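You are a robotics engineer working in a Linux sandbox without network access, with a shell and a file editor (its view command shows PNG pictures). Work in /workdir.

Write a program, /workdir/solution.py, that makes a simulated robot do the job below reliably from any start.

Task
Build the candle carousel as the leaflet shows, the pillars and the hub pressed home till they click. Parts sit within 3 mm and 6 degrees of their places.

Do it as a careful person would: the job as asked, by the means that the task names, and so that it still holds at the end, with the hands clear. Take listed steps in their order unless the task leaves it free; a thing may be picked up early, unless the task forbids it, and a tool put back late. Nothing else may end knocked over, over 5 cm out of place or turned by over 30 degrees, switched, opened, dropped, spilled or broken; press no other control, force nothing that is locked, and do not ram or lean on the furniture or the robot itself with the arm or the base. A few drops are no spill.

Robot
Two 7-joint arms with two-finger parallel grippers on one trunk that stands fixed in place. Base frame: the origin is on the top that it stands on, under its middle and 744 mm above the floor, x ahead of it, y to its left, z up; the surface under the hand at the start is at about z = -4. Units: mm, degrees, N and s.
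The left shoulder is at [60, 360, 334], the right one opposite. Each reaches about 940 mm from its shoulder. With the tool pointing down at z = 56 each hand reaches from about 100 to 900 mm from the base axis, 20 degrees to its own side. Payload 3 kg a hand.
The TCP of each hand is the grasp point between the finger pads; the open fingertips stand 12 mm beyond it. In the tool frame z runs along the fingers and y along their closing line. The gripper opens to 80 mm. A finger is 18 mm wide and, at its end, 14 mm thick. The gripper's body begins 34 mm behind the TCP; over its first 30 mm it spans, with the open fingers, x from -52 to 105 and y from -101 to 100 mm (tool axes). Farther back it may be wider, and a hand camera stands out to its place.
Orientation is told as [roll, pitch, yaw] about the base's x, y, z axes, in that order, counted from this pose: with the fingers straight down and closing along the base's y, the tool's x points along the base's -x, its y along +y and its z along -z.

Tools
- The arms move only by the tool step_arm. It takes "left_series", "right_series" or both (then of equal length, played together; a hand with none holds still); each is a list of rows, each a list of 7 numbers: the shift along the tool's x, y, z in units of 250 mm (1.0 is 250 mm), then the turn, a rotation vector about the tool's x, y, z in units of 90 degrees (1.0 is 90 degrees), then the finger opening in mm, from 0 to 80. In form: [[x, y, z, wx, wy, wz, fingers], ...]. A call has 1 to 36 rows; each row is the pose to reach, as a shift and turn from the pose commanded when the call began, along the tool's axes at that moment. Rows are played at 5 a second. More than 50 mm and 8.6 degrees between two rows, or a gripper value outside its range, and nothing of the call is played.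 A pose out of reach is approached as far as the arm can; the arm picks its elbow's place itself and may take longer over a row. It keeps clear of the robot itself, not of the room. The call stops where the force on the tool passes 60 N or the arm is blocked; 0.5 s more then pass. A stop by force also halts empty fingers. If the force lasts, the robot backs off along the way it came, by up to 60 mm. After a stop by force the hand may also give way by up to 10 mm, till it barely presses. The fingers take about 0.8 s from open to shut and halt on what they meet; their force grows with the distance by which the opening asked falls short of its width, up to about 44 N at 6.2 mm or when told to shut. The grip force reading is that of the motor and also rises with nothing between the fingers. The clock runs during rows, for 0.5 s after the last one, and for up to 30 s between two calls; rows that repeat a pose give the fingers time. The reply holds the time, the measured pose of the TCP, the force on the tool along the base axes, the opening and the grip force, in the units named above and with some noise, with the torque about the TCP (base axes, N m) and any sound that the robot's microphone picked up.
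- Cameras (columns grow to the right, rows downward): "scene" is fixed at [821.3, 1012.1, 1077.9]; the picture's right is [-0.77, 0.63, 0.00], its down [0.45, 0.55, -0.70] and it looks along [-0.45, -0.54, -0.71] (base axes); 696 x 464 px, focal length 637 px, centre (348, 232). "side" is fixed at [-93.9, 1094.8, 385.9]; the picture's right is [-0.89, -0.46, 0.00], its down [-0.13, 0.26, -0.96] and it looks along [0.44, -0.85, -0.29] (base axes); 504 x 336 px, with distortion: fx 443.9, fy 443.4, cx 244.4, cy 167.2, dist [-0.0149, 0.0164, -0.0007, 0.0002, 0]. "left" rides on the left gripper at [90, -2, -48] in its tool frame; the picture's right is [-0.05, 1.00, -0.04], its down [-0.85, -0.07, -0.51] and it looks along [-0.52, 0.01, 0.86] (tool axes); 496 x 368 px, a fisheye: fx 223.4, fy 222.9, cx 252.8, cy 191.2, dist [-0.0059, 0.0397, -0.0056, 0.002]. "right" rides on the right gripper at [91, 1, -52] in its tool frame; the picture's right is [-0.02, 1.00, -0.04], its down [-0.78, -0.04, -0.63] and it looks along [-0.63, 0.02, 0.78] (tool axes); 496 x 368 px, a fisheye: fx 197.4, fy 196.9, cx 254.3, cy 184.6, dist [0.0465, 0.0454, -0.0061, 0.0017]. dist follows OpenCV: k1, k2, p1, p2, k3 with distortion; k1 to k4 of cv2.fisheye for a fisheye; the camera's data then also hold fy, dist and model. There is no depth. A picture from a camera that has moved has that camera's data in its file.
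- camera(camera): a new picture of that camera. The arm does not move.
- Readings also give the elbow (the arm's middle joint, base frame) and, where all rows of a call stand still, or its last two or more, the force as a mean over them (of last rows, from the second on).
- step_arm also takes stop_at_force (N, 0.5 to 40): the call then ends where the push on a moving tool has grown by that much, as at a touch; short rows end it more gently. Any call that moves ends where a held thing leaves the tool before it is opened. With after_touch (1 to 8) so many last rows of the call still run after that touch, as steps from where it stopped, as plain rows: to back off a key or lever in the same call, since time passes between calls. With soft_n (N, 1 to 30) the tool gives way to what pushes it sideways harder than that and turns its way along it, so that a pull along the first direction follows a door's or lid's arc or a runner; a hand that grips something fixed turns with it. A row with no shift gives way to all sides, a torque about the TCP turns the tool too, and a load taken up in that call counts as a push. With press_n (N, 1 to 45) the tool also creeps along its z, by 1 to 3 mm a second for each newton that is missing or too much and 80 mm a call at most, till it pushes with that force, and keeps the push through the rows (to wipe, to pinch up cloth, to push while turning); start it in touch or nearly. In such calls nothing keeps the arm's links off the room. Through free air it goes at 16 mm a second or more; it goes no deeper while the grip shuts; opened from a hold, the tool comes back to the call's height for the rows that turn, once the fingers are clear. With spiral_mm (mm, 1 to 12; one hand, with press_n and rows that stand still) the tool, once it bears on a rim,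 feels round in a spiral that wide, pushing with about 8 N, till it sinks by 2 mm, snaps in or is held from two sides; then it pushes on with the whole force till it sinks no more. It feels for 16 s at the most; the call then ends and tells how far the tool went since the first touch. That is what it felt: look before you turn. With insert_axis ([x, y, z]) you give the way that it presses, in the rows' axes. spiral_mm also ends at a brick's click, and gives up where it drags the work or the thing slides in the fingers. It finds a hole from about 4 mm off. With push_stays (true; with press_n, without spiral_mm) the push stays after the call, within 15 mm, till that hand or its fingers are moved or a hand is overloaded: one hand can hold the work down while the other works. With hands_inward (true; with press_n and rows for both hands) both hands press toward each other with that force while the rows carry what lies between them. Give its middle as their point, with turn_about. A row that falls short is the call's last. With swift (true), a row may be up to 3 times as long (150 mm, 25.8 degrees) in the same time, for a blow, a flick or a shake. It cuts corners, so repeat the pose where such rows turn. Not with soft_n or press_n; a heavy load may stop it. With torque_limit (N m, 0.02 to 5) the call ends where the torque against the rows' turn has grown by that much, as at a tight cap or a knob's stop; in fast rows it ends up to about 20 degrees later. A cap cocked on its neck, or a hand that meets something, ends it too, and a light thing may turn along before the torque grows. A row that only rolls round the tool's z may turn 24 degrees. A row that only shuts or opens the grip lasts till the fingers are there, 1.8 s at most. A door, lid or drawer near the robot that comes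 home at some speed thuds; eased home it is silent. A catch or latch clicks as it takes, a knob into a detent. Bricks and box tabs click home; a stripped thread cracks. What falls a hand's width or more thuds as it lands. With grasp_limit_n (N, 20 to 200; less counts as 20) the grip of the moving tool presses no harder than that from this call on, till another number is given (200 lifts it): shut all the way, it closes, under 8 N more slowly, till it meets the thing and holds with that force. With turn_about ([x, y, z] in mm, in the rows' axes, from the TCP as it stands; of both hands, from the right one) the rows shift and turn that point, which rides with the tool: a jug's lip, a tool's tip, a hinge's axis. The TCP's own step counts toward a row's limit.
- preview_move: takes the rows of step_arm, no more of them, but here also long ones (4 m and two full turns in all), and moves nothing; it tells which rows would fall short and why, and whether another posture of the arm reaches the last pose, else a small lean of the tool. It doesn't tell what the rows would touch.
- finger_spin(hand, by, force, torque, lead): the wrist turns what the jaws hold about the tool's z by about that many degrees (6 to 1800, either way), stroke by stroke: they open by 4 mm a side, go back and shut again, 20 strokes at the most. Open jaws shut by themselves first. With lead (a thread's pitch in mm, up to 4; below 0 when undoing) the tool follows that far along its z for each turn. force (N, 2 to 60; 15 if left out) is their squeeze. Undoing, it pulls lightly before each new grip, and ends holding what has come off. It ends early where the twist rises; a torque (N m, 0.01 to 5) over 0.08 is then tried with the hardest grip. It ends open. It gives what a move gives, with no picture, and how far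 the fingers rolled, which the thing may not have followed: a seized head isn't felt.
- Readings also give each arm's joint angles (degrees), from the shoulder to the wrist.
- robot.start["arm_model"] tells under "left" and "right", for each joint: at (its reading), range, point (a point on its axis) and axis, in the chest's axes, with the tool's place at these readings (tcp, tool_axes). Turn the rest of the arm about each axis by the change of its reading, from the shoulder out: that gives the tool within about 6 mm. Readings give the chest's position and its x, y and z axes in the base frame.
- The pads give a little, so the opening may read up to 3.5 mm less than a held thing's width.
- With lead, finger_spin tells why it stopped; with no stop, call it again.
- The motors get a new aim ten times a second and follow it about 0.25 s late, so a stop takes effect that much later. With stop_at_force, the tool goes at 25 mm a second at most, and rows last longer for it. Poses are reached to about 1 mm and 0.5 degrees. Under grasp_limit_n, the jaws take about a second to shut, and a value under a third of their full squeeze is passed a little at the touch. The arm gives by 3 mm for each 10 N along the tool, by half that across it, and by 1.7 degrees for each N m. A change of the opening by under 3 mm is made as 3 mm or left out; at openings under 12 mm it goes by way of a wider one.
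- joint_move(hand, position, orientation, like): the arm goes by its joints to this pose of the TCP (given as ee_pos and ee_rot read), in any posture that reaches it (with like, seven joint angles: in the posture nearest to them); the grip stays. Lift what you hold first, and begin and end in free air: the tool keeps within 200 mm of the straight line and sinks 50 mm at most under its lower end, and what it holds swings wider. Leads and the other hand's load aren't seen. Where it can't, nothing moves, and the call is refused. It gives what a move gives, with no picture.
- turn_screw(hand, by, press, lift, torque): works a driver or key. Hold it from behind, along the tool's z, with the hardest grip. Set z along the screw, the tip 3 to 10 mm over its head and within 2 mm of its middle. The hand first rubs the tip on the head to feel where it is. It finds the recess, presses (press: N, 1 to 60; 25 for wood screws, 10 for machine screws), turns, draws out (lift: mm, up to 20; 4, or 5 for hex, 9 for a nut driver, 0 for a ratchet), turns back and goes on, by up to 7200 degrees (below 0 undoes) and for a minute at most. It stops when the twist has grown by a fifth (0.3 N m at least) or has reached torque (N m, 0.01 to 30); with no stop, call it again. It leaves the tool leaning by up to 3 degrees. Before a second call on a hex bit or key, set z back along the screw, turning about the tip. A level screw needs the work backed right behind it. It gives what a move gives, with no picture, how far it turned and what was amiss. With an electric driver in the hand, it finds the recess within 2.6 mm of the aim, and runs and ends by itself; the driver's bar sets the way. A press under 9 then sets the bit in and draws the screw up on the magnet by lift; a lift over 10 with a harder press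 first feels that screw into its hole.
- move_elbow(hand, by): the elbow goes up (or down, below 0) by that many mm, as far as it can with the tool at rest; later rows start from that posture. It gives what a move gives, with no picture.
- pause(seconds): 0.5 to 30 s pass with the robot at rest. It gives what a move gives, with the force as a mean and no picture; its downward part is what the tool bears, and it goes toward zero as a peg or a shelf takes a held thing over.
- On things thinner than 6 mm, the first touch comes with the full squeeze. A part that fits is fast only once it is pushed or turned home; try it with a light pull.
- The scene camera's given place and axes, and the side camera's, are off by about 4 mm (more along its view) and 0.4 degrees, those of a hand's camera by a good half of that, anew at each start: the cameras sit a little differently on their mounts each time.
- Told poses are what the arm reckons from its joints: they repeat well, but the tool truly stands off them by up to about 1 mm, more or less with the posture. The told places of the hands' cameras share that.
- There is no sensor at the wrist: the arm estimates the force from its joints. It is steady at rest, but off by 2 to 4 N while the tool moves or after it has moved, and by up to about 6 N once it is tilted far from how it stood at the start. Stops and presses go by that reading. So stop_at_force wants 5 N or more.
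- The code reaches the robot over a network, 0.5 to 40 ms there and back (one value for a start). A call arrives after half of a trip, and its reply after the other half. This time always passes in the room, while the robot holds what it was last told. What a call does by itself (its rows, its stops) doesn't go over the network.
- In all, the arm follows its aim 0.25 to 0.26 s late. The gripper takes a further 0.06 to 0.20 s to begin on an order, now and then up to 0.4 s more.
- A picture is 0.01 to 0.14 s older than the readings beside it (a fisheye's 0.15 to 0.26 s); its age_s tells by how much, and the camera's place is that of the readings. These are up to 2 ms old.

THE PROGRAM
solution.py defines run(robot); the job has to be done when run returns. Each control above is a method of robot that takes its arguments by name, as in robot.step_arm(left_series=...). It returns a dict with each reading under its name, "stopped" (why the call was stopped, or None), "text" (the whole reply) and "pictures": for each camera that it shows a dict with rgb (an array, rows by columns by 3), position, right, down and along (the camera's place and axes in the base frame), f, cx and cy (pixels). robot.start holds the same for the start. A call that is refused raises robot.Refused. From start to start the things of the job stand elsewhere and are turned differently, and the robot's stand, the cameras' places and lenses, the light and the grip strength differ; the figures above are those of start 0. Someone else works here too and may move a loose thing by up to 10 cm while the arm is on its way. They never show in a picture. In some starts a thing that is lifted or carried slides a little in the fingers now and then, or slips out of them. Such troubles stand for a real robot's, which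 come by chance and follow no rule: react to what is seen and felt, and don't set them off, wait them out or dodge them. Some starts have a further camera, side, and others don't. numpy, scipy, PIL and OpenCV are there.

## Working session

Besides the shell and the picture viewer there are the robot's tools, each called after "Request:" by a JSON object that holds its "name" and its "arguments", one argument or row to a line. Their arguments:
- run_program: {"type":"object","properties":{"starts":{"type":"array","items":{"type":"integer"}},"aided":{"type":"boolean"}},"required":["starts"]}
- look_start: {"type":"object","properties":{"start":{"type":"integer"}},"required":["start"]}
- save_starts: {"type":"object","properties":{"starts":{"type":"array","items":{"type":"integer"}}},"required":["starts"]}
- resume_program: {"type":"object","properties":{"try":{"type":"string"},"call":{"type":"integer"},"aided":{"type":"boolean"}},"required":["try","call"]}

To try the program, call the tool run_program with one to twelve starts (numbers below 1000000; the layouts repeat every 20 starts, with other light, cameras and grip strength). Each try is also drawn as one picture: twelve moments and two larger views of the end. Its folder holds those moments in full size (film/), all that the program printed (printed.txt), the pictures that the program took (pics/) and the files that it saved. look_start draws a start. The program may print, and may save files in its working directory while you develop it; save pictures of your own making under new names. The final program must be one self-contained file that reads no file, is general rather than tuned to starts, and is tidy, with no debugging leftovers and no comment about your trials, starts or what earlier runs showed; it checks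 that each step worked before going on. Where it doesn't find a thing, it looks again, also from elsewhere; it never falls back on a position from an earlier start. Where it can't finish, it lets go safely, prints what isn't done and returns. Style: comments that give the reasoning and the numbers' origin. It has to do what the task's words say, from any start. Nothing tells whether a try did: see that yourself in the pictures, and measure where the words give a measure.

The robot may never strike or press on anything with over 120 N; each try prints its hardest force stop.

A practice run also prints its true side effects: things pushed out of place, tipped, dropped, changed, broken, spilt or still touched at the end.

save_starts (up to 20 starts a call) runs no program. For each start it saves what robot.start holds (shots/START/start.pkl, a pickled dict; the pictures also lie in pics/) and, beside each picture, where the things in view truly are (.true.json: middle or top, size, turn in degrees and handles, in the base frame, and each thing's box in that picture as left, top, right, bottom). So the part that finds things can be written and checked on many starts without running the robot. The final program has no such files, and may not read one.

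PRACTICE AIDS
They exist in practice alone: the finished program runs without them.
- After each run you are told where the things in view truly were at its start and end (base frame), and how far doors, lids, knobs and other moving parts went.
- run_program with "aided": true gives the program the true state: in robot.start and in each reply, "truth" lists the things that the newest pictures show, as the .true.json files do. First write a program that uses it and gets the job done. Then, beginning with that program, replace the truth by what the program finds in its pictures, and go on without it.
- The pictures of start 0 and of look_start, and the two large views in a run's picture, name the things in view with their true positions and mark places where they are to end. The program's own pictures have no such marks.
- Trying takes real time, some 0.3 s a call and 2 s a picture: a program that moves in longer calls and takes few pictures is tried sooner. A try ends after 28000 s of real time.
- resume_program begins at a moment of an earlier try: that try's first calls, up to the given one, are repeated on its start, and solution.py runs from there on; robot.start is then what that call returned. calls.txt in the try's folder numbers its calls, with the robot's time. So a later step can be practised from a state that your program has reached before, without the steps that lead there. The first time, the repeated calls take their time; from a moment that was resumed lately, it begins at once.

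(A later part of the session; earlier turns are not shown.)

Request:
{"name": "run_program", "arguments": {
  "starts": [11,12,13,14,15,16,17,18,19,1,7,6],
  "aided": true
}}

```text
start 11: the program ran to its end; ended at 1115 s after 963 calls; force stops 0; side effects: none; picture: runs/026_start11/film.png
truly, at the start (base frame, mm): carousel base middle [292.0, 6.0, 19.0], turned -56.0 degrees; spindle middle [450.0, 229.0, 103.0], turned -84.0 degrees; carousel disc middle [238.0, 236.0, 18.0], turned 77.0 degrees; fir tree middle [194.0, 299.0, 31.0], turned 100.0 degrees; toadstool middle [243.0, 348.0, 25.0], turned 46.0 degrees; wooden bell middle [210.0, 407.0, 26.0], turned 171.0 degrees; three-armed crown middle [462.0, -297.0, 22.0], turned 91.0 degrees; vane middle [266.0, -424.0, 25.0], turned -92.0 degrees; vane middle [313.0, -426.0, 25.0], turned -92.0 degrees; vane middle [360.0, -428.0, 25.0], turned -92.0 degrees; vane middle [406.0, -430.0, 25.0], turned -92.0 degrees; vane middle [453.0, -432.0, 25.0], turned -92.0 degrees; vane middle [500.0, -434.0, 25.0], turned -92.0 degrees; small red candle middle [345.0, 350.0, 37.0], turned 69.0 degrees; small red candle middle [350.0, 305.0, 37.0], turned -65.0 degrees; small red candle middle [354.0, 261.0, 37.0], turned -138.0 degrees
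truly, at the end (base frame, mm): carousel base middle [291.0, 7.0, 19.0], turned -56.0 degrees; spindle middle [292.0, 8.0, 119.0], turned -130.0 degrees; carousel disc middle [291.0, 8.0, 62.0], turned 57.0 degrees; fir tree middle [319.0, -10.0, 81.0], turned 81.0 degrees; toadstool middle [293.0, 40.0, 74.0], turned 133.0 degrees; wooden bell middle [262.0, -7.0, 76.0], turned -64.0 degrees; three-armed crown middle [293.0, -9.0, 185.0], turned -86.0 degrees; vane middle [266.0, -46.0, 242.0], turned -117.0 degrees; vane middle [232.0, 4.0, 242.0], turned -177.0 degrees; vane middle [320.0, 62.0, 241.0], turned 63.0 degrees; vane middle [326.0, -43.0, 241.0], turned -57.0 degrees; vane middle [353.0, 11.0, 241.0], turned 3.0 degrees; vane middle [259.0, 58.0, 242.0], turned 123.0 degrees; small red candle middle [358.0, -26.0, 52.0], turned 30.0 degrees; small red candle middle [287.0, 82.0, 52.0], turned 116.0 degrees; small red candle middle [229.0, -34.0, 52.0], turned 174.0 degrees

start 12: the program ran to its end; ended at 1149 s after 1032 calls; force stops 1, the hardest at 60 N; side effects: none; picture: runs/026_start12/film.png
truly, at the start (base frame, mm): carousel base middle [347.0, -145.0, 14.0], turned -105.0 degrees; spindle middle [461.0, 109.0, 97.0], turned -92.0 degrees; carousel disc middle [275.0, 127.0, 13.0], turned 75.0 degrees; fir tree middle [223.0, 246.0, 26.0], turned -178.0 degrees; toadstool middle [229.0, 302.0, 19.0], turned 136.0 degrees; wooden bell middle [298.0, 257.0, 20.0], turned -122.0 degrees; three-armed crown middle [380.0, -324.0, 9.0], turned -168.0 degrees; vane middle [281.0, -578.0, 20.0], turned -76.0 degrees; vane middle [326.0, -567.0, 20.0], turned -76.0 degrees; vane middle [372.0, -556.0, 20.0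], turned -76.0 degrees; vane middle [417.0, -544.0, 20.0], turned -76.0 degrees; vane middle [462.0, -533.0, 20.0], turned -76.0 degrees; vane middle [507.0, -522.0, 20.0], turned -76.0 degrees; small red candle middle [375.0, 248.0, 31.0], turned -92.0 degrees; small red candle middle [374.0, 204.0, 31.0], turned -179.0 degrees; small red candle middle [372.0, 159.0, 31.0], turned -164.0 degrees
truly, at the end (base frame, mm): carousel base middle [347.0, -146.0, 14.0], turned -105.0 degrees; spindle middle [348.0, -145.0, 113.0], turned -122.0 degrees; carousel disc middle [347.0, -145.0, 56.0], turned 14.0 degrees; fir tree middle [355.0, -177.0, 75.0], turned -142.0 degrees; toadstool middle [371.0, -123.0, 68.0], turned -167.0 degrees; wooden bell middle [317.0, -137.0, 70.0], turned 116.0 degrees; three-armed crown middle [335.0, -157.0, 179.0], turned -135.0 degrees; vane middle [333.0, -203.0, 235.0], turned -105.0 degrees; vane middle [290.0, -161.0, 235.0], turned -165.0 degrees; vane middle [306.0, -102.0, 235.0], turned 135.0 degrees; vane middle [391.0, -187.0, 235.0], turned -45.0 degrees; vane middle [363.0, -86.0, 234.0], turned 75.0 degrees; vane middle [406.0, -128.0, 234.0], turned 15.0 degrees; small red candle middle [367.0, -217.0, 47.0], turned 0.0 degrees; small red candle middle [399.0, -93.0, 47.0], turned -1.0 degrees; small red candle middle [275.0, -127.0, 47.0], turned 109.0 degrees

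start 13: the program ran to its end; ended at 734 s after 606 calls; force stops 0; side effects: none; picture: runs/026_start13/film.png
truly, at the start (base frame, mm): carousel base middle [367.0, -132.0, 19.0], turned -113.0 degrees; spindle middle [423.0, 56.0, 104.0], turned -78.0 degrees; carousel disc middle [235.0, 46.0, 18.0], turned 117.0 degrees; fir tree middle [173.0, 127.0, 31.0], turned 102.0 degrees; toadstool middle [209.0, 152.0, 24.0], turned 52.0 degrees; wooden bell middle [175.0, 182.0, 25.0], turned 57.0 degrees; three-armed crown middle [446.0, -398.0, 23.0], turned -78.0 degrees; vane middle [293.0, -557.0, 25.0], turned -78.0 degrees; vane middle [340.0, -548.0, 25.0], turned -78.0 degrees; vane middle [387.0, -538.0, 25.0], turned -78.0 degrees; vane middle [434.0, -528.0, 25.0], turned -78.0 degrees; vane middle [480.0, -519.0, 25.0], turned -78.0 degrees; vane middle [527.0, -509.0, 25.0], turned -78.0 degrees; small red candle middle [307.0, 174.0, 36.0], turned -61.0 degrees; small red candle middle [293.0, 135.0, 36.0], turned -26.0 degrees; small red candle middle [300.0, 96.0, 36.0], turned 157.0 degrees
truly, at the end (base frame, mm): carousel base middle [367.0, -129.0, 19.0], turned -113.0 degrees; spindle middle [365.0, -126.0, 120.0], turned -99.0 degrees; carousel disc middle [366.0, -128.0, 62.0], turned 126.0 degrees; fir tree middle [393.0, -107.0, 81.0], turned 59.0 degrees; toadstool middle [335.0, -114.0, 74.0], turned 166.0 degrees; wooden bell middle [369.0, -160.0, 77.0], turned 15.0 degrees; three-armed crown middle [446.0, -398.0, 23.0], turned -78.0 degrees; vane middle [293.0, -557.0, 25.0], turned -78.0 degrees; vane middle [340.0, -548.0, 25.0], turned -78.0 degrees; vane middle [387.0, -538.0, 25.0], turned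 -78.0 degrees; vane middle [434.0, -528.0, 25.0], turned -78.0 degrees; vane middle [480.0, -519.0, 25.0], turned -78.0 degrees; vane middle [527.0, -509.0, 25.0], turned -78.0 degrees; small red candle middle [376.0, -205.0, 52.0], turned 84.0 degrees; small red candle middle [428.0, -83.0, 52.0], turned 106.0 degrees; small red candle middle [297.0, -99.0, 53.0], turned -153.0 degrees

start 14: the program ran to its end; ended at 242 s after 167 calls; force stops 0; side effects: none; picture: runs/026_start14/film.png
truly, at the start (base frame, mm): carousel base middle [349.0, -38.0, 13.0], turned -86.0 degrees; spindle middle [510.0, 226.0, 96.0], turned -77.0 degrees; carousel disc middle [294.0, 220.0, 12.0], turned -123.0 degrees; fir tree middle [285.0, 343.0, 25.0], turned 160.0 degrees; toadstool middle [242.0, 274.0, 19.0], turned -125.0 degrees; wooden bell middle [226.0, 366.0, 19.0], turned -66.0 degrees; three-armed crown middle [426.0, -322.0, 15.0], turned -19.0 degrees; vane middle [246.0, -479.0, 19.0], turned -88.0 degrees; vane middle [293.0, -478.0, 19.0], turned -88.0 degrees; vane middle [339.0, -477.0, 19.0], turned -88.0 degrees; vane middle [386.0, -475.0, 19.0], turned -88.0 degrees; vane middle [433.0, -474.0, 19.0], turned -88.0 degrees; vane middle [479.0, -473.0, 19.0], turned -88.0 degrees; small red candle middle [390.0, 337.0, 30.0], turned 175.0 degrees; small red candle middle [400.0, 294.0, 30.0], turned 170.0 degrees; small red candle middle [410.0, 250.0, 30.0], turned 176.0 degrees
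truly, at the end (base frame, mm): carousel base middle [349.0, -38.0, 13.0], turned -86.0 degrees; spindle middle [369.0, -253.0, -4.0], turned -100.0 degrees; carousel disc middle [294.0, 220.0, 12.0], turned -123.0 degrees; fir tree middle [285.0, 343.0, 25.0], turned 160.0 degrees; toadstool middle [242.0, 274.0, 19.0], turned -125.0 degrees; wooden bell middle [226.0, 366.0, 19.0], turned -66.0 degrees; three-armed crown middle [426.0, -322.0, 15.0], turned -19.0 degrees; vane middle [246.0, -479.0, 19.0], turned -88.0 degrees; vane middle [293.0, -478.0, 19.0], turned -88.0 degrees; vane middle [339.0, -477.0, 19.0], turned -88.0 degrees; vane middle [386.0, -475.0, 19.0], turned -88.0 degrees; vane middle [433.0, -474.0, 19.0], turned -88.0 degrees; vane middle [479.0, -473.0, 19.0], turned -88.0 degrees; small red candle middle [390.0, 337.0, 30.0], turned 175.0 degrees; small red candle middle [400.0, 294.0, 30.0], turned 170.0 degrees; small red candle middle [410.0, 250.0, 30.0], turned 176.0 degrees

start 15: the program ran to its end; ended at 1112 s after 951 calls; force stops 0; side effects: none; picture: runs/026_start15/film.png
truly, at the start (base frame, mm): carousel base middle [385.0, -126.0, 15.0], turned -84.0 degrees; spindle middle [460.0, 130.0, 104.0], turned -81.0 degrees; carousel disc middle [269.0, 118.0, 14.0], turned 146.0 degrees; fir tree middle [243.0, 257.0, 28.0], turned -55.0 degrees; toadstool middle [180.0, 206.0, 21.0], turned -123.0 degrees; wooden bell middle [199.0, 282.0, 22.0], turned 157.0 degrees; three-armed crown middle [438.0, -361.0, 19.0], turned 49.0 degrees; vane middle [269.0, -537.0, 22.0], turned -86.0 degrees; vane middle [319.0, -533.0, 22.0], turned -86.0 degrees; vane middle [368.0, -530.0, 22.0],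 turned -86.0 degrees; vane middle [417.0, -526.0, 22.0], turned -86.0 degrees; vane middle [467.0, -523.0, 22.0], turned -86.0 degrees; vane middle [516.0, -519.0, 22.0], turned -86.0 degrees; small red candle middle [345.0, 258.0, 34.0], turned -114.0 degrees; small red candle middle [353.0, 211.0, 34.0], turned -98.0 degrees; small red candle middle [368.0, 136.0, 34.0], turned -129.0 degrees
truly, at the end (base frame, mm): carousel base middle [385.0, -126.0, 15.0], turned -84.0 degrees; spindle middle [386.0, -126.0, 121.0], turned -98.0 degrees; carousel disc middle [385.0, -126.0, 61.0], turned 159.0 degrees; fir tree middle [398.0, -93.0, 81.0], turned 44.0 degrees; toadstool middle [351.0, -131.0, 74.0], turned 35.0 degrees; wooden bell middle [408.0, -152.0, 75.0], turned -99.0 degrees; three-armed crown middle [404.0, -124.0, 191.0], turned 6.0 degrees; vane middle [328.0, -100.0, 251.0], turned 157.0 degrees; vane middle [395.0, -189.0, 251.0], turned -83.0 degrees; vane middle [379.0, -62.0, 251.0], turned 97.0 degrees; vane middle [438.0, -87.0, 250.0], turned 37.0 degrees; vane middle [336.0, -164.0, 251.0], turned -143.0 degrees; vane middle [446.0, -150.0, 250.0], turned -23.0 degrees; small red candle middle [307.0, -133.0, 51.0], turned 168.0 degrees; small red candle middle [418.0, -53.0, 51.0], turned 99.0 degrees; small red candle middle [432.0, -190.0, 51.0], turned -99.0 degrees

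start 16: the program ran to its end; ended at 1049 s after 904 calls; force stops 0; side effects: none; picture: runs/026_start16/film.png
truly, at the start (base frame, mm): carousel base middle [335.0, 9.0, 15.0], turned -46.0 degrees; spindle middle [461.0, 194.0, 98.0], turned -90.0 degrees; carousel disc middle [282.0, 206.0, 14.0], turned -155.0 degrees; fir tree middle [233.0, 290.0, 27.0], turned 131.0 degrees; toadstool middle [249.0, 386.0, 20.0], turned 55.0 degrees; wooden bell middle [272.0, 321.0, 21.0], turned 64.0 degrees; three-armed crown middle [412.0, -260.0, 19.0], turned 56.0 degrees; vane middle [269.0, -436.0, 21.0], turned -85.0 degrees; vane middle [316.0, -433.0, 21.0], turned -85.0 degrees; vane middle [362.0, -429.0, 21.0], turned -85.0 degrees; vane middle [409.0, -425.0, 21.0], turned -85.0 degrees; vane middle [455.0, -421.0, 21.0], turned -85.0 degrees; vane middle [501.0, -417.0, 21.0], turned -85.0 degrees; small red candle middle [370.0, 330.0, 32.0], turned -30.0 degrees; small red candle middle [349.0, 290.0, 32.0], turned -95.0 degrees; small red candle middle [347.0, 230.0, 32.0], turned 18.0 degrees
truly, at the end (base frame, mm): carousel base middle [335.0, 9.0, 15.0], turned -46.0 degrees; spindle middle [335.0, 10.0, 114.0], turned -133.0 degrees; carousel disc middle [335.0, 9.0, 57.0], turned -169.0 degrees; fir tree middle [329.0, 41.0, 76.0], turned -140.0 degrees; toadstool middle [310.0, -12.0, 70.0], turned -42.0 degrees; wooden bell middle [366.0, -2.0, 70.0], turned 69.0 degrees; three-armed crown middle [339.0, -7.0, 180.0], turned -76.0 degrees; vane middle [318.0, -47.0, 236.0], turned -107.0 degrees; vane middle [377.0, -34.0, 236.0], turned -47.0 degrees; vane middle [295.0, 55.0, 236.0], turned 133.0 degrees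; vane middle [277.0, -3.0, 236.0], turned -167.0 degrees; vane middle [395.0, 24.0, 236.0], turned 13.0 degrees; vane middle [354.0, 68.0, 235.0], turned 73.0 degrees; small red candle middle [318.0, 82.0, 48.0], turned -117.0 degrees; small red candle middle [407.0, -11.0, 48.0], turned 34.0 degrees; small red candle middle [281.0, -42.0, 48.0], turned -132.0 degrees

start 17: the program ran to its end; ended at 1168 s after 997 calls; force stops 0; side effects: none; picture: runs/026_start17/film.png
truly, at the start (base frame, mm): carousel base middle [368.0, 20.0, 16.0], turned -91.0 degrees; spindle middle [475.0, 227.0, 100.0], turned -83.0 degrees; carousel disc middle [277.0, 235.0, 15.0], turned -30.0 degrees; fir tree middle [220.0, 295.0, 28.0], turned 29.0 degrees; toadstool middle [269.0, 364.0, 22.0], turned 59.0 degrees; wooden bell middle [209.0, 395.0, 23.0], turned 80.0 degrees; three-armed crown middle [443.0, -241.0, 19.0], turned -70.0 degrees; vane middle [272.0, -460.0, 22.0], turned -81.0 degrees; vane middle [318.0, -453.0, 22.0], turned -81.0 degrees; vane middle [365.0, -446.0, 22.0], turned -81.0 degrees; vane middle [411.0, -439.0, 22.0], turned -81.0 degrees; vane middle [458.0, -432.0, 22.0], turned -81.0 degrees; vane middle [504.0, -425.0, 22.0], turned -81.0 degrees; small red candle middle [367.0, 353.0, 33.0], turned 19.0 degrees; small red candle middle [372.0, 308.0, 33.0], turned 132.0 degrees; small red candle middle [377.0, 263.0, 33.0], turned -94.0 degrees
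truly, at the end (base frame, mm): carousel base middle [368.0, 20.0, 16.0], turned -91.0 degrees; spindle middle [368.0, 20.0, 116.0], turned -115.0 degrees; carousel disc middle [368.0, 20.0, 59.0], turned -96.0 degrees; fir tree middle [335.0, 23.0, 78.0], turned 176.0 degrees; toadstool middle [382.0, -10.0, 72.0], turned -47.0 degrees; wooden bell middle [388.0, 47.0, 72.0], turned 38.0 degrees; three-armed crown middle [360.0, 35.0, 183.0], turned 119.0 degrees; vane middle [316.0, -9.0, 240.0], turned -151.0 degrees; vane middle [317.0, 52.0, 240.0], turned 149.0 degrees; vane middle [422.0, 50.0, 239.0], turned 29.0 degrees; vane middle [421.0, -11.0, 239.0], turned -31.0 degrees; vane middle [368.0, -40.0, 240.0], turned -91.0 degrees; vane middle [370.0, 82.0, 239.0], turned 89.0 degrees; small red candle middle [292.0, 21.0, 49.0], turned -30.0 degrees; small red candle middle [407.0, 84.0, 49.0], turned -50.0 degrees; small red candle middle [404.0, -46.0, 49.0], turned -107.0 degrees

start 18: the program ran to its end; ended at 1223 s after 1059 calls; force stops 0; side effects: cc spindle was dropped, not set down; picture: runs/026_start18/film.png
truly, at the start (base frame, mm): carousel base middle [367.0, -129.0, 15.0], turned -102.0 degrees; spindle middle [431.0, 104.0, 103.0], turned -89.0 degrees; carousel disc middle [220.0, 137.0, 14.0], turned -45.0 degrees; fir tree middle [243.0, 257.0, 28.0], turned -89.0 degrees; toadstool middle [195.0, 221.0, 21.0], turned 113.0 degrees; wooden bell middle [176.0, 298.0, 22.0], turned 34.0 degrees; three-armed crown middle [419.0, -408.0, 19.0], turned 83.0 degrees; vane middle [214.0, -549.0, 21.0], turned -90.0 degrees; vane middle [263.0, -549.0, 21.0], turned -90.0 degrees; vane middle [312.0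, -549.0, 21.0], turned -90.0 degrees; vane middle [361.0, -548.0, 21.0], turned -90.0 degrees; vane middle [410.0, -548.0, 21.0], turned -90.0 degrees; vane middle [460.0, -547.0, 21.0], turned -90.0 degrees; small red candle middle [331.0, 245.0, 33.0], turned 163.0 degrees; small red candle middle [332.0, 198.0, 33.0], turned -61.0 degrees; small red candle middle [334.0, 151.0, 33.0], turned -145.0 degrees
truly, at the end (base frame, mm): carousel base middle [378.0, -182.0, 15.0], turned -101.0 degrees; spindle middle [378.0, -181.0, 120.0], turned -105.0 degrees; carousel disc middle [377.0, -181.0, 60.0], turned 140.0 degrees; fir tree middle [399.0, -155.0, 79.0], turned -25.0 degrees; toadstool middle [343.0, -175.0, 73.0], turned -33.0 degrees; wooden bell middle [425.0, -227.0, 25.0], turned 99.0 degrees; three-armed crown middle [372.0, -164.0, 189.0], turned 109.0 degrees; vane middle [318.0, -202.0, 249.0], turned -160.0 degrees; vane middle [367.0, -243.0, 249.0], turned -100.0 degrees; vane middle [329.0, -139.0, 248.0], turned 140.0 degrees; vane middle [427.0, -221.0, 249.0], turned -40.0 degrees; vane middle [438.0, -158.0, 248.0], turned 20.0 degrees; vane middle [389.0, -117.0, 248.0], turned 80.0 degrees; small red candle middle [301.0, -166.0, 50.0], turned 79.0 degrees; small red candle middle [403.0, -256.0, 50.0], turned 24.0 degrees; small red candle middle [430.0, -122.0, 50.0], turned 10.0 degrees

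start 19: the program ran to its end; ended at 426 s after 304 calls; force stops 0; side effects: none; picture: runs/026_start19/film.png
truly, at the start (base frame, mm): carousel base middle [334.0, 26.0, 18.0], turned -101.0 degrees; spindle middle [515.0, 238.0, 106.0], turned -97.0 degrees; carousel disc middle [293.0, 279.0, 18.0], turned -22.0 degrees; fir tree middle [377.0, 405.0, 31.0], turned 164.0 degrees; toadstool middle [277.0, 374.0, 24.0], turned 114.0 degrees; wooden bell middle [283.0, 484.0, 25.0], turned -125.0 degrees; three-armed crown middle [375.0, -169.0, 15.0], turned -88.0 degrees; vane middle [213.0, -406.0, 25.0], turned -90.0 degrees; vane middle [262.0, -406.0, 25.0], turned -90.0 degrees; vane middle [311.0, -406.0, 25.0], turned -90.0 degrees; vane middle [360.0, -405.0, 25.0], turned -90.0 degrees; vane middle [408.0, -405.0, 25.0], turned -90.0 degrees; vane middle [457.0, -405.0, 25.0], turned -90.0 degrees; small red candle middle [438.0, 386.0, 37.0], turned -97.0 degrees; small red candle middle [432.0, 339.0, 37.0], turned -153.0 degrees; small red candle middle [426.0, 293.0, 37.0], turned -17.0 degrees
truly, at the end (base frame, mm): carousel base middle [334.0, 26.0, 18.0], turned -101.0 degrees; spindle middle [336.0, 24.0, 122.0], turned -131.0 degrees; carousel disc middle [335.0, 25.0, 64.0], turned -99.0 degrees; fir tree middle [346.0, 444.0, 10.0], turned -114.0 degrees; toadstool middle [348.0, -7.0, 75.0], turned -10.0 degrees; wooden bell middle [356.0, 51.0, 77.0], turned -74.0 degrees; three-armed crown middle [375.0, -169.0, 15.0], turned -88.0 degrees; vane middle [213.0, -406.0, 25.0], turned -90.0 degrees; vane middle [262.0, -406.0, 25.0], turned -90.0 degrees; vane middle [311.0, -406.0, 25.0], turned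 -90.0 degrees; vane middle [360.0, -405.0, 25.0], turned -90.0 degrees; vane middle [408.0, -405.0, 25.0], turned -90.0 degrees; vane middle [457.0, -405.0, 25.0], turned -90.0 degrees; small red candle middle [438.0, 386.0, 37.0], turned -97.0 degrees; small red candle middle [432.0, 339.0, 37.0], turned -153.0 degrees; small red candle middle [426.0, 293.0, 37.0], turned -17.0 degrees

start 1: the program ran to its end; ended at 1029 s after 914 calls; force stops 0; side effects: none; picture: runs/026_start1/film.png
truly, at the start (base frame, mm): carousel base middle [349.0, 31.0, 19.0], turned -66.0 degrees; spindle middle [457.0, 291.0, 104.0], turned -97.0 degrees; carousel disc middle [264.0, 338.0, 18.0], turned 39.0 degrees; fir tree middle [228.0, 449.0, 31.0], turned 107.0 degrees; toadstool middle [274.0, 480.0, 24.0], turned 171.0 degrees; wooden bell middle [250.0, 515.0, 25.0], turned -97.0 degrees; three-armed crown middle [386.0, -227.0, 23.0], turned -99.0 degrees; vane middle [189.0, -323.0, 25.0], turned -99.0 degrees; vane middle [236.0, -330.0, 25.0], turned -99.0 degrees; vane middle [283.0, -337.0, 25.0], turned -99.0 degrees; vane middle [330.0, -344.0, 25.0], turned -99.0 degrees; vane middle [377.0, -351.0, 25.0], turned -99.0 degrees; vane middle [424.0, -359.0, 25.0], turned -99.0 degrees; small red candle middle [380.0, 440.0, 36.0], turned -97.0 degrees; small red candle middle [349.0, 406.0, 36.0], turned -52.0 degrees; small red candle middle [357.0, 325.0, 36.0], turned 5.0 degrees
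truly, at the end (base frame, mm): carousel base middle [348.0, 33.0, 19.0], turned -67.0 degrees; spindle middle [349.0, 33.0, 120.0], turned -134.0 degrees; carousel disc middle [348.0, 33.0, 62.0], turned 175.0 degrees; fir tree middle [351.0, 67.0, 81.0], turned 133.0 degrees; toadstool middle [318.0, 19.0, 75.0], turned -19.0 degrees; wooden bell middle [376.0, 14.0, 76.0], turned -167.0 degrees; three-armed crown middle [346.0, 16.0, 188.0], turned -97.0 degrees; vane middle [314.0, -16.0, 245.0], turned -125.0 degrees; vane middle [384.0, 85.0, 244.0], turned 55.0 degrees; vane middle [323.0, 90.0, 244.0], turned 115.0 degrees; vane middle [410.0, 29.0, 244.0], turned -5.0 degrees; vane middle [288.0, 40.0, 245.0], turned 175.0 degrees; vane middle [375.0, -21.0, 245.0], turned -65.0 degrees; small red candle middle [278.0, 3.0, 52.0], turned -50.0 degrees; small red candle middle [358.0, 108.0, 52.0], turned 8.0 degrees; small red candle middle [409.0, -13.0, 52.0], turned -44.0 degrees

start 7: the program ran to its end; ended at 174 s after 122 calls; force stops 0; side effects: none; picture: runs/026_start7/film.png
truly, at the start (base frame, mm): carousel base middle [397.0, -70.0, 21.0], turned -80.0 degrees; spindle middle [419.0, 125.0, 105.0], turned -101.0 degrees; carousel disc middle [225.0, 180.0, 20.0], turned -114.0 degrees; fir tree middle [287.0, 284.0, 33.0], turned 80.0 degrees; toadstool middle [203.0, 252.0, 26.0], turned -99.0 degrees; wooden bell middle [236.0, 333.0, 27.0], turned 6.0 degrees; three-armed crown middle [398.0, -365.0, 25.0], turned 114.0 degrees; vane middle [224.0, -525.0, 27.0], turned -97.0 degrees; vane middle [271.0, -531.0, 27.0], turned -97.0 degrees; vane middle [318.0, -537.0, 27.0], turned -97.0 degrees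; vane middle [364.0, -542.0, 27.0], turned -97.0 degrees; vane middle [411.0, -548.0, 27.0], turned -97.0 degrees; vane middle [458.0, -554.0, 27.0], turned -97.0 degrees; small red candle middle [353.0, 275.0, 38.0], turned 106.0 degrees; small red candle middle [345.0, 230.0, 38.0], turned -170.0 degrees; small red candle middle [336.0, 186.0, 38.0], turned 95.0 degrees
truly, at the end (base frame, mm): carousel base middle [397.0, -70.0, 21.0], turned -80.0 degrees; spindle middle [422.0, 130.0, 105.0], turned -100.0 degrees; carousel disc middle [225.0, 180.0, 20.0], turned -114.0 degrees; fir tree middle [287.0, 284.0, 33.0], turned 80.0 degrees; toadstool middle [203.0, 252.0, 26.0], turned -99.0 degrees; wooden bell middle [236.0, 333.0, 27.0], turned 6.0 degrees; three-armed crown middle [398.0, -365.0, 25.0], turned 114.0 degrees; vane middle [224.0, -525.0, 27.0], turned -97.0 degrees; vane middle [271.0, -531.0, 27.0], turned -97.0 degrees; vane middle [318.0, -537.0, 27.0], turned -97.0 degrees; vane middle [364.0, -542.0, 27.0], turned -97.0 degrees; vane middle [411.0, -548.0, 27.0], turned -97.0 degrees; vane middle [458.0, -554.0, 27.0], turned -97.0 degrees; small red candle middle [353.0, 275.0, 38.0], turned 106.0 degrees; small red candle middle [345.0, 230.0, 38.0], turned -170.0 degrees; small red candle middle [336.0, 186.0, 38.0], turned 95.0 degrees

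start 6: the program ran to its end; ended at 364 s after 240 calls; force stops 0; side effects: none; picture: runs/026_start6/film.png
truly, at the start (base frame, mm): carousel base middle [302.0, 40.0, 18.0], turned -74.0 degrees; spindle middle [466.0, 223.0, 104.0], turned -90.0 degrees; carousel disc middle [261.0, 242.0, 17.0], turned 22.0 degrees; fir tree middle [307.0, 369.0, 31.0], turned -127.0 degrees; toadstool middle [247.0, 323.0, 24.0], turned -1.0 degrees; wooden bell middle [223.0, 421.0, 25.0], turned 6.0 degrees; three-armed crown middle [354.0, -256.0, 22.0], turned -67.0 degrees; vane middle [248.0, -459.0, 25.0], turned -69.0 degrees; vane middle [293.0, -441.0, 25.0], turned -69.0 degrees; vane middle [338.0, -424.0, 25.0], turned -69.0 degrees; vane middle [382.0, -406.0, 25.0], turned -69.0 degrees; vane middle [427.0, -389.0, 24.0], turned -69.0 degrees; vane middle [472.0, -371.0, 24.0], turned -69.0 degrees; small red candle middle [346.0, 367.0, 36.0], turned -148.0 degrees; small red candle middle [372.0, 314.0, 36.0], turned -140.0 degrees; small red candle middle [372.0, 268.0, 36.0], turned 19.0 degrees
truly, at the end (base frame, mm): carousel base middle [302.0, 40.0, 18.0], turned -74.0 degrees; spindle middle [299.0, 40.0, 121.0], turned -124.0 degrees; carousel disc middle [301.0, 40.0, 62.0], turned 44.0 degrees; fir tree middle [307.0, 369.0, 31.0], turned -127.0 degrees; toadstool middle [219.0, 248.0, 13.0], turned -19.0 degrees; wooden bell middle [267.0, 32.0, 75.0], turned -125.0 degrees; three-armed crown middle [354.0, -256.0, 22.0], turned -67.0 degrees; vane middle [248.0, -459.0, 25.0], turned -69.0 degrees; vane middle [293.0, -441.0, 25.0], turned -69.0 degrees; vane middle [338.0, -424.0, 25.0], turned -69.0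 degrees; vane middle [382.0, -406.0, 25.0], turned -69.0 degrees; vane middle [427.0, -389.0, 24.0], turned -69.0 degrees; vane middle [472.0, -371.0, 24.0], turned -69.0 degrees; small red candle middle [346.0, 367.0, 36.0], turned -148.0 degrees; small red candle middle [372.0, 314.0, 36.0], turned -140.0 degrees; small red candle middle [372.0, 268.0, 36.0], turned 19.0 degrees
```

```bash
cd /workdir; dev/sum.sh 026 12 150
```

```text
== 026_start1
[914 1029s] !! The carousel is built.
[914 1029s] RETURNED
== 026_start6
[197 273s] !! the toadstool is not where it was
[204 280s] !! toadstool: something was moved
[237 328s] !! toadstool: no hand can take it to its place
[240 364s] !! Not done: no hand can take it to its place; not mounted: toadstool, tree, candle, candle, candle, pillar, pillar, pillar, crown, hub, va
[240 364s] RETURNED
== 026_start7
[77 120s] !! spindle: the fingers shut to 0.0 mm
[96 140s] !! spindle: the fingers touched something on their way down
[110 154s] !! spindle: the fingers shut to 0.0 mm
[113 159s] !! spindle: the spindle does not show where it should be
[120 166s] !! spindle: no hand can take it to its place
[122 174s] !! Not done: no hand can take it to its place; not mounted: spindle, disc, toadstool, bell, tree, candle, candle, candle, pillar, pillar, p
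[122 174s] RETURNED
== 026_start11
[409 504s] !! candle: joint_move was refused: it found no way there; nothing moved
[574 672s] !! crown: the fingers touched something on their way down
[589 687s] !! crown: the right arm stopped: out of reach
[963 1115s] !! The carousel is built.
[963 1115s] RETURNED
== 026_start12
[642 739s] !! crown: the fingers shut to 34.8 mm
[1032 1149s] !! The carousel is built.
[1032 1149s] RETURNED
== 026_start13
[141 193s] !! disc: the right arm stopped: out of reach
[298 375s] !! the pillar is not where it was
[305 384s] !! candle: something was moved
[508 604s] !! the leaflet is not where it was
[604 726s] !! pillar: the leaflet was not found again
[606 734s] !! Not done: the leaflet was not found again; not mounted: pillar, crown, hub, vane, vane, vane, vane, vane, vane
[606 734s] RETURNED
== 026_start14
[125 176s] !! check spindle agr 0.23 n 62 in seat [-0.1 -0.3 0. ] lean 0.7 yaw 12.0 | true mid-mine [ 19.7 -215.1 -117.8] foot -13.0 tilt 91 yaw -100.
[134 186s] !! check spindle agr 0.36 n 129 in seat [-0.3 -1.8 -0. ] lean 0.7 yaw 12.0 | true mid-mine [ 19.6 -215.1 -117.8] foot -13.0 tilt 91 yaw -10
[134 186s] !! spindle: it has not stayed in its place
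[151 215s] !! spindle: a close look calls for another plan
[159 227s] !! spindle: the spindle does not show where it should be
[165 235s] !! spindle: no hand can take it to its place
[167 242s] !! Not done: no hand can take it to its place; not mounted: spindle, disc, toadstool, bell, tree, candle, candle, candle, pillar, pillar, p
[167 242s] RETURNED
== 026_start15
[576 694s] !! crown: the right arm stopped: out of reach
[951 1112s] !! The carousel is built.
[951 1112s] RETURNED
== 026_start16
[535 627s] !! crown: the right arm stopped: out of reach
[904 1049s] !! The carousel is built.
[904 1049s] RETURNED
== 026_start17
[444 571s] !! candle: joint_move was refused: it found no way there; nothing moved
[446 576s] !! candle: the left arm has no free way
[997 1168s] !! The carousel is built.
[997 1168s] RETURNED
== 026_start18
[62 89s] !! the base is not where it was
[302 403s] !! bell: the fingers touched something on their way down
[626 759s] !! crown: the crown slid in the fingers
[670 802s] !! crown: a close look calls for another plan
[670 802s] !! crown: the right arm has no free way
[679 811s] !! crown: a close look calls for another plan
[707 838s] >> step_arm None ['heard: thud']
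[1059 1224s] !! The carousel is built.
[1059 1224s] RETURNED
== 026_start19
[261 358s] !! bell: the tree left the fingers
[301 406s] !! tree: no hand can take it to its place
[304 426s] !! Not done: no hand can take it to its place; not mounted: tree, candle, candle, candle, pillar, pillar, pillar, crown, hub, vane, vane, v
[304 426s] RETURNED
```

```bash
cd /workdir && grep -v "search\|adopt" runs/026_start14/printed.txt | cut -c1-230 | head -32; echo; grep  "spindle\|block\|feel" runs/026_start7/printed.txt | cut -c1-200 | head -14
```

```text
[92 138s] PICK spindle left [510. 223. 177.] yaw -19 tilt 1 cost 0.0 q [ 17.  -5.   0. 140.  -2.  46.  -0.] cpu 30
[97 148s]   sight spindle agr 0.82 n 66 d [-1.  -0.8  0.2] rot [-0.3  1.2  0. ]  | true mid-mine [-0.3  0.6 -2. ] foot -4.0 tilt 2 yaw -77.0
[99 152s]   feel miss [-0.9 -0.5  0.1] dF [ 1.6 -0.7  0.3]
[101 153s]   sight spindle agr 0.88 n 168 d [ 0.4  0.1 -0.3] rot [ 0.1  0.  -0. ]  | true mid-mine [-0.7  0.7 -1.7] foot -4.0 tilt 2 yaw -77.0
[107 158s]   width 5.5 exp 5.6
[107 158s] PLACE spindle left [349. -37. 193.] yaw -56 tilt 0 cost 0.0 q [ 54.  -2.   0. 136.  -0.  47.  -2.] cpu 31
[110 162s]   held spindle agr 0.85 n 98 tcp [-0.2 -0.1 -0. ] rot [-0.2  0.4  0. ] foot [ 1.1  0.4 -0. ] w 5.5 | true mid-mine [ 0.   0.5 -1.7] foot 60.0 tilt 0 yaw -113.0
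[110 162s]   sight base agr 0.96 n 355 d [-0.1  0.3 -0. ] rot [ 0.  0. -0.]  | true mid-mine [-0.1 -0.2 -8.3] foot -8.0 tilt 0 yaw -86.0
[116 166s]   held spindle agr 0.92 n 68 tcp [-0.5  0.2 23.2] rot [-0.1 -3.7 -0.5] foot [-12.1   0.4  22.8] w 5.5 | true mid-mine [-4.   4.6 21. ] foot 42.0 tilt 0 yaw -113.0
[116 166s]   sight base agr 0.96 n 723 d [ 0.   0.1 -0. ] rot [0. 0. 0.]  | true mid-mine [-0.2 -0.3 -8.3] foot -8.0 tilt 0 yaw -86.0
[121 173s]   feel miss [-0.3  0.7  0.3] dF [0.2 0.3 0.1]
[125 176s]   sight base agr 0.95 n 311 d [ 0.1 -0.1 -0. ] rot [0. 0. 0.]  | true mid-mine [-0.3 -0.1 -8.3] foot -8.0 tilt 0 yaw -86.0
[125 176s] !! check spindle agr 0.23 n 62 in seat [-0.1 -0.3  0. ] lean 0.7 yaw 12.0 | true mid-mine [  19.7 -215.1 -117.8] foot -13.0 tilt 91 yaw -100.0
[134 186s]   sight base agr 0.97 n 1009 d [ 0.1 -0.1 -0. ] rot [ 0.  0. -0.]  | true mid-mine [-0.4 -0.1 -8.3] foot -8.0 tilt 0 yaw -86.0
[134 186s] !! check spindle agr 0.36 n 129 in seat [-0.3 -1.8 -0. ] lean 0.7 yaw 12.0 | true mid-mine [  19.6 -215.1 -117.8] foot -13.0 tilt 91 yaw -100.0
[134 186s] !! spindle: it has not stayed in its place
[147 208s] PICK spindle left [439. 162.  11.] yaw 13 tilt 28 cost 16.9 q [ 24.  22.  -0. 132.  15.  53.  25.] cpu 42
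[151 215s]   sight spindle agr 0.64 n 162 d [ -2.5   3.4 -34.5] rot [ -1.4 -14.3  -1.2]  | true mid-mine [  13.  -400.     4.4] foot -13.0 tilt 91 yaw -100.0
[151 215s] !! spindle: a close look calls for another plan
[151 215s] PICK spindle left [430. 163.  13.] yaw -165 tilt -4 cost 21.3 q [  28.   15.    1.  144.  -11.   33. -125.] cpu 43
[154 222s]   sight spindle agr 0.49 n 43 d [-0.4  3.1 -4.1] rot [ 0.8 -3.  -1.1]  | true mid-mine [  14.6 -400.9    3.3] foot -13.0 tilt 91 yaw -100.0
[156 225s]   feel miss [ 0.2 -0.1  0.5] dF [-1.8  1.3 -0.1]
[158 226s]   sight spindle agr 0.25 n 66 d [ 1.8  2.8 -5. ] rot [ 1.  -4.  -1.1]  | true mid-mine [  14.6 -400.9    3.3] foot -13.0 tilt 91 yaw -100.0
[159 227s] !! spindle: the spindle does not show where it should be
[165 235s] !! spindle: no hand can take it to its place
[165 235s] !! spindle: no hand can take it to its place
[165 235s] !! spindle: no hand can take it to its place
[165 235s] !! spindle: no hand can take it to its place
[165 235s] !! spindle: no hand can take it to its place
[165 235s] !! spindle: no hand can take it to its place
[165 235s] !! spindle: no hand can take it to its place
[167 242s] !! Not done: no hand can take it to its place; not mounted: spindle, disc, toadstool, bell, tree, candle, candle, candle, pillar, pillar, pillar, crown, hub, vane, vane, vane, vane, vane, vane

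[30 37s]   search block {} [[417.0, 125.0, 7.0], [436.0, 224.0, 6.0]] 2.4s
[30 37s]   search spindle {} [[420.0, 122.0, 7.0]] 3.0s
[63 101s] PICK spindle left [408. 139. 187.] yaw -31 tilt -6 cost 0.0 q [ 32. -19.   0. 155.   4.  38.  -2.] cpu 25
[68 110s]   sight spindle agr 0.63 n 62 d [-3.   0.4 -0.1] rot [ 0.4  1.  -0. ]  | true mid-mine [ 7.2 -6.5 -3.4] foot 3.0 tilt 2 yaw -101.0
[70 114s]   feel miss [-0.4  0.3 -0.1] dF [ 0.2 -1.8  1.2]
[72 115s]   sight spindle agr 0.56 n 156 d [0.4 0.3 1. ] rot [ 0.2 -0.5  0. ]  | true mid-mine [ 7.7 -6.6 -4.3] foot 3.0 tilt 2 yaw -101.0
[77 120s] !! spindle: the fingers shut to 0.0 mm
[77 120s] PICK spindle left [407. 138. 189.] yaw -1 tilt -3 cost 0.3 q [ 32. -19.   0. 154.   4.  39.  29.] cpu 25
[80 122s]   sight spindle agr 0.45 n 62 d [-0.2  1.2 -0.2] rot [2.1 0.3 0. ]  | true mid-mine [ 7.3 -4.1 -4.4] foot 3.0 tilt 2 yaw -101.0
[82 126s]   feel miss [-0.2  0.1  0.1] dF [0.2 0.6 1.5]
[84 127s]   sight spindle agr 0.51 n 164 d [-0.9  0.2  0.8] rot [ 0.2  1.1 -0. ]  | true mid-mine [ 6.1 -4.  -5.3] foot 3.0 tilt 2 yaw -101.0
[89 132s] !! spindle: the fingers shut to 0.0 mm
[89 132s] PICK spindle left [410. 132. 190.] yaw -66 tilt -3 cost 0.3 q [ 33. -17.   0. 151.   2.  42. -35.] cpu 26
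[92 135s]   sight spindle agr 0.55 n 62 d [1. 2. 0.] rot [ 0.6 -1.   0. ]  | true mid-mine [ 9.9  0.1 -5.3] foot 3.0 tilt 4 yaw -100.0
```

```bash
cd /workdir && awk -F'[][ ]' '$2>=150 && $2<=237' runs/026_start6/printed.txt | cut -c1-210 | head -40
```

```text
[152 210s]   width 15.5 exp 16.4
[152 210s] PLACE disc left [303.  40.  73.] yaw -26 tilt 71 cost 10.2 q [ 43.  22.  -0. 105.  18. 121.  15.] cpu 41
[161 219s]   held disc agr 0.94 n 348 tcp [-0.2  0.5 -0.3] rot [-0.7 -0.3  0.3] foot [-0.2  0.5 -0.4] w 15.5 | true mid-mine [-1.3 -0.3 -0.3] foot 251.0 tilt 0 yaw 45.0
[169 228s]   sight base agr 0.90 n 129 d [-0.3  0.7  0. ] rot [ 0.   0.  -0.3]  | true mid-mine [-0.3 -0.5 -7.8] foot -4.0 tilt 0 yaw -74.0
[169 228s]   sight base agr 0.89 n 132 d [ 0. -0. -0.] rot [0. 0. 0.]  | true mid-mine [-0.3 -0.5 -7.8] foot -4.0 tilt 0 yaw -74.0
[169 228s]   sight spindle agr 0.74 n 53 d [-0.1  0.4 -0.2] rot [0.3 0.5 0. ] in seat [ 0.1  0.1 -0.1] lean 0.5 yaw 0.0 | true mid-mine [-1.1 -0.1 -0.2] foot 17.0 tilt 0 yaw -123.0
[175 232s]   held disc agr 0.94 n 349 tcp [ 0. -0. -0.] rot [-0.2  0.  -0.1] foot [ 0.  0. -0.] w 15.5 | true mid-mine [-1.8 -0.   0.2] foot 232.0 tilt 0 yaw 45.0
[180 238s]   feel miss [-0.5  0.1 -0.6] dF [ 1.2 -0.4  2.7]
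[181 239s]   feel miss [ 0.6  0.4 -0. ] dF [ 0.2  0.2 -0.9]
[182 245s]   feel miss [-0.1 -0.1 -0.2] dF [-0.3  0.5 -0.1]
[186 250s]   feel miss [ 0.5 -0.3  0.8] dF [ 0.6 -0.1  3.5]
[191 253s]   sight base agr 0.94 n 223 d [ 0.7 -0.5 -0. ] rot [0.  0.  0.3]  | true mid-mine [-1.  -0.  -7.8] foot -4.0 tilt 0 yaw -74.0
[191 253s]   check disc agr 0.98 n 307 in seat [-0.1  0.7 -0.3] lean 1.3 yaw -0.4 | true mid-mine [-2.   1.  -0.6] foot 45.0 tilt 1 yaw 45.0
[191 253s]   sight base agr 0.94 n 225 d [-0.  0. -0.] rot [ 0.  0. -0.]  | true mid-mine [-1.  -0.  -7.8] foot -4.0 tilt 0 yaw -74.0
[191 253s]   sight spindle agr 0.82 n 58 d [-0.2 -0.1 -0.6] rot [-0.7 -0.1 -0. ] in seat [-0.1  0.1 -0.7] lean 0.6 yaw -0.0 | true mid-mine [-3.5  1.2  0.4] foot 17.0 tilt 1 yaw -123.0
[191 253s] PICK toadstool left [246. 324.  40.] yaw -6 tilt 30 cost 0.0 q [ 10.  -5.  -1. 168.   2.  47.   1.] cpu 56
[197 273s] !! the toadstool is not where it was
[204 280s]   search toadstool {} [] 1.0s
[204 280s]   search toadstool {'fallen': True} [('[226.7 269.1   7.8] lean 77.8 yaw 143.7', 0.96)] 0.4s
[204 280s] !! toadstool: something was moved
[204 280s] PICK bell left [223. 422.  39.] yaw 18 tilt 36 cost 0.0 q [-20.  -2.   0. 165.  -1.  53.  -1.] cpu 70
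[208 298s]   sight bell agr 0.94 n 46 d [ 0.6 -1.4 -0.7] rot [ 0. -0. -0.]  | true mid-mine [-0.1 -0.1 -0.1] foot 1.0 tilt 0 yaw 6.0
[210 301s]   feel miss [ 0.9  0.2 -0.2] dF [ 0.   0.1 -0.3]
[212 302s]   sight bell agr 0.97 n 116 d [0.  0.2 0.8] rot [-0.2 -0.1  0. ]  | true mid-mine [-0.1 -0.3 -0.9] foot 1.0 tilt 0 yaw 6.0
[218 307s]   width 17.2 exp 19.3
[218 307s] PLACE bell left [270.  31.  89.] yaw -110 tilt 36 cost 19.9 q [ 67.  10.   0. 140. -28.  61. -23.] cpu 71
[224 316s]   held bell agr 0.80 n 37 tcp [-0.1 -0.2  0.1] rot [-0.  -0.6 -0.4] foot [-0.4 -0.  -0.1] w 17.2 | true mid-mine [-0.3  0.7 -1.2] foot 85.0 tilt 0 yaw -123.0
[224 316s]   sight base agr 0.93 n 343 d [-0.7  0.1 -0. ] rot [ 0.  -0.  -0.1]  | true mid-mine [-0.4 -0.2 -7.8] foot -4.0 tilt 0 yaw -74.0
[224 316s]   sight disc agr 0.95 n 308 d [-1.3  0.4  0. ] rot [-0.8 -1.1 -0.5] in seat [-0.2  0.7  0.1] lean 1.3 yaw -0.4 | true mid-mine [-0.4  0.3 -0.6] foot 45.0 tilt 1 yaw 45.0
[230 320s]   held bell agr 0.78 n 33 tcp [-1.9 -0.1  0.9] rot [-0.   2.9 -2.2] foot [-0.3  0.7  2. ] w 17.2 | true mid-mine [-1.1  1.6  1. ] foot 68.0 tilt 1 yaw -124.0
[230 320s]   sight base agr 0.94 n 704 d [ 0.  -0.2 -0. ] rot [ 0. -0. -0.]  | true mid-mine [-0.4  0.  -7.8] foot -4.0 tilt 0 yaw -74.0
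[230 320s]   sight disc agr 0.93 n 644 d [-0.  -0.2 -0.2] rot [-0.1 -0.  -0. ] in seat [-0.3  0.7 -0.1] lean 1.4 yaw -0.4 | true mid-mine [-0.4  0.5 -0.4] foot 45.0 tilt 1 yaw 45.0
[233 325s]   feel miss [0.1 0.2 0.1] dF [ 0.6 -0.7  1.5]
[237 328s]   sight base agr 0.92 n 359 d [ 0.1  0.1 -0. ] rot [ 0. -0.  0.]  | true mid-mine [-0.5 -0.1 -7.8] foot -4.0 tilt 0 yaw -74.0
[237 328s]   sight disc agr 0.84 n 424 d [ 0.4 -0.3 -0. ] rot [ 1.1 -1.3 -1.2] in seat [-0.5  0.1 -0.1] lean 2.4 yaw -1.5 | true mid-mine [-0.4  0.2 -0.4] foot 44.0 tilt 2 yaw 44.0
[237 328s]   check bell agr 0.94 n 50 in seat [ 0.2 -0.  -0. ] lean 0.3 yaw 36.0 | true mid-mine [-1.1 -0.7  0.5] foot 50.0 tilt 2 yaw -125.0
[237 328s]   sight base agr 0.92 n 357 d [ 0. -0. -0.] rot [ 0. -0. -0.]  | true mid-mine [-0.5 -0.1 -7.8] foot -4.0 tilt 0 yaw -74.0
[237 328s]   sight spindle agr 0.21 n 44 d [ 0.3 -0.   0.7] rot [0.7 0.  0. ] in seat [ 0.1 -0.1 -0. ] lean 0.4 yaw 0.0 | true mid-mine [-4.  -1.9  0.4] foot 17.0 tilt 2 yaw -124.0
[237 328s] !! toadstool: no hand can take it to its place
[237 328s] !! toadstool: no hand can take it to its place
```

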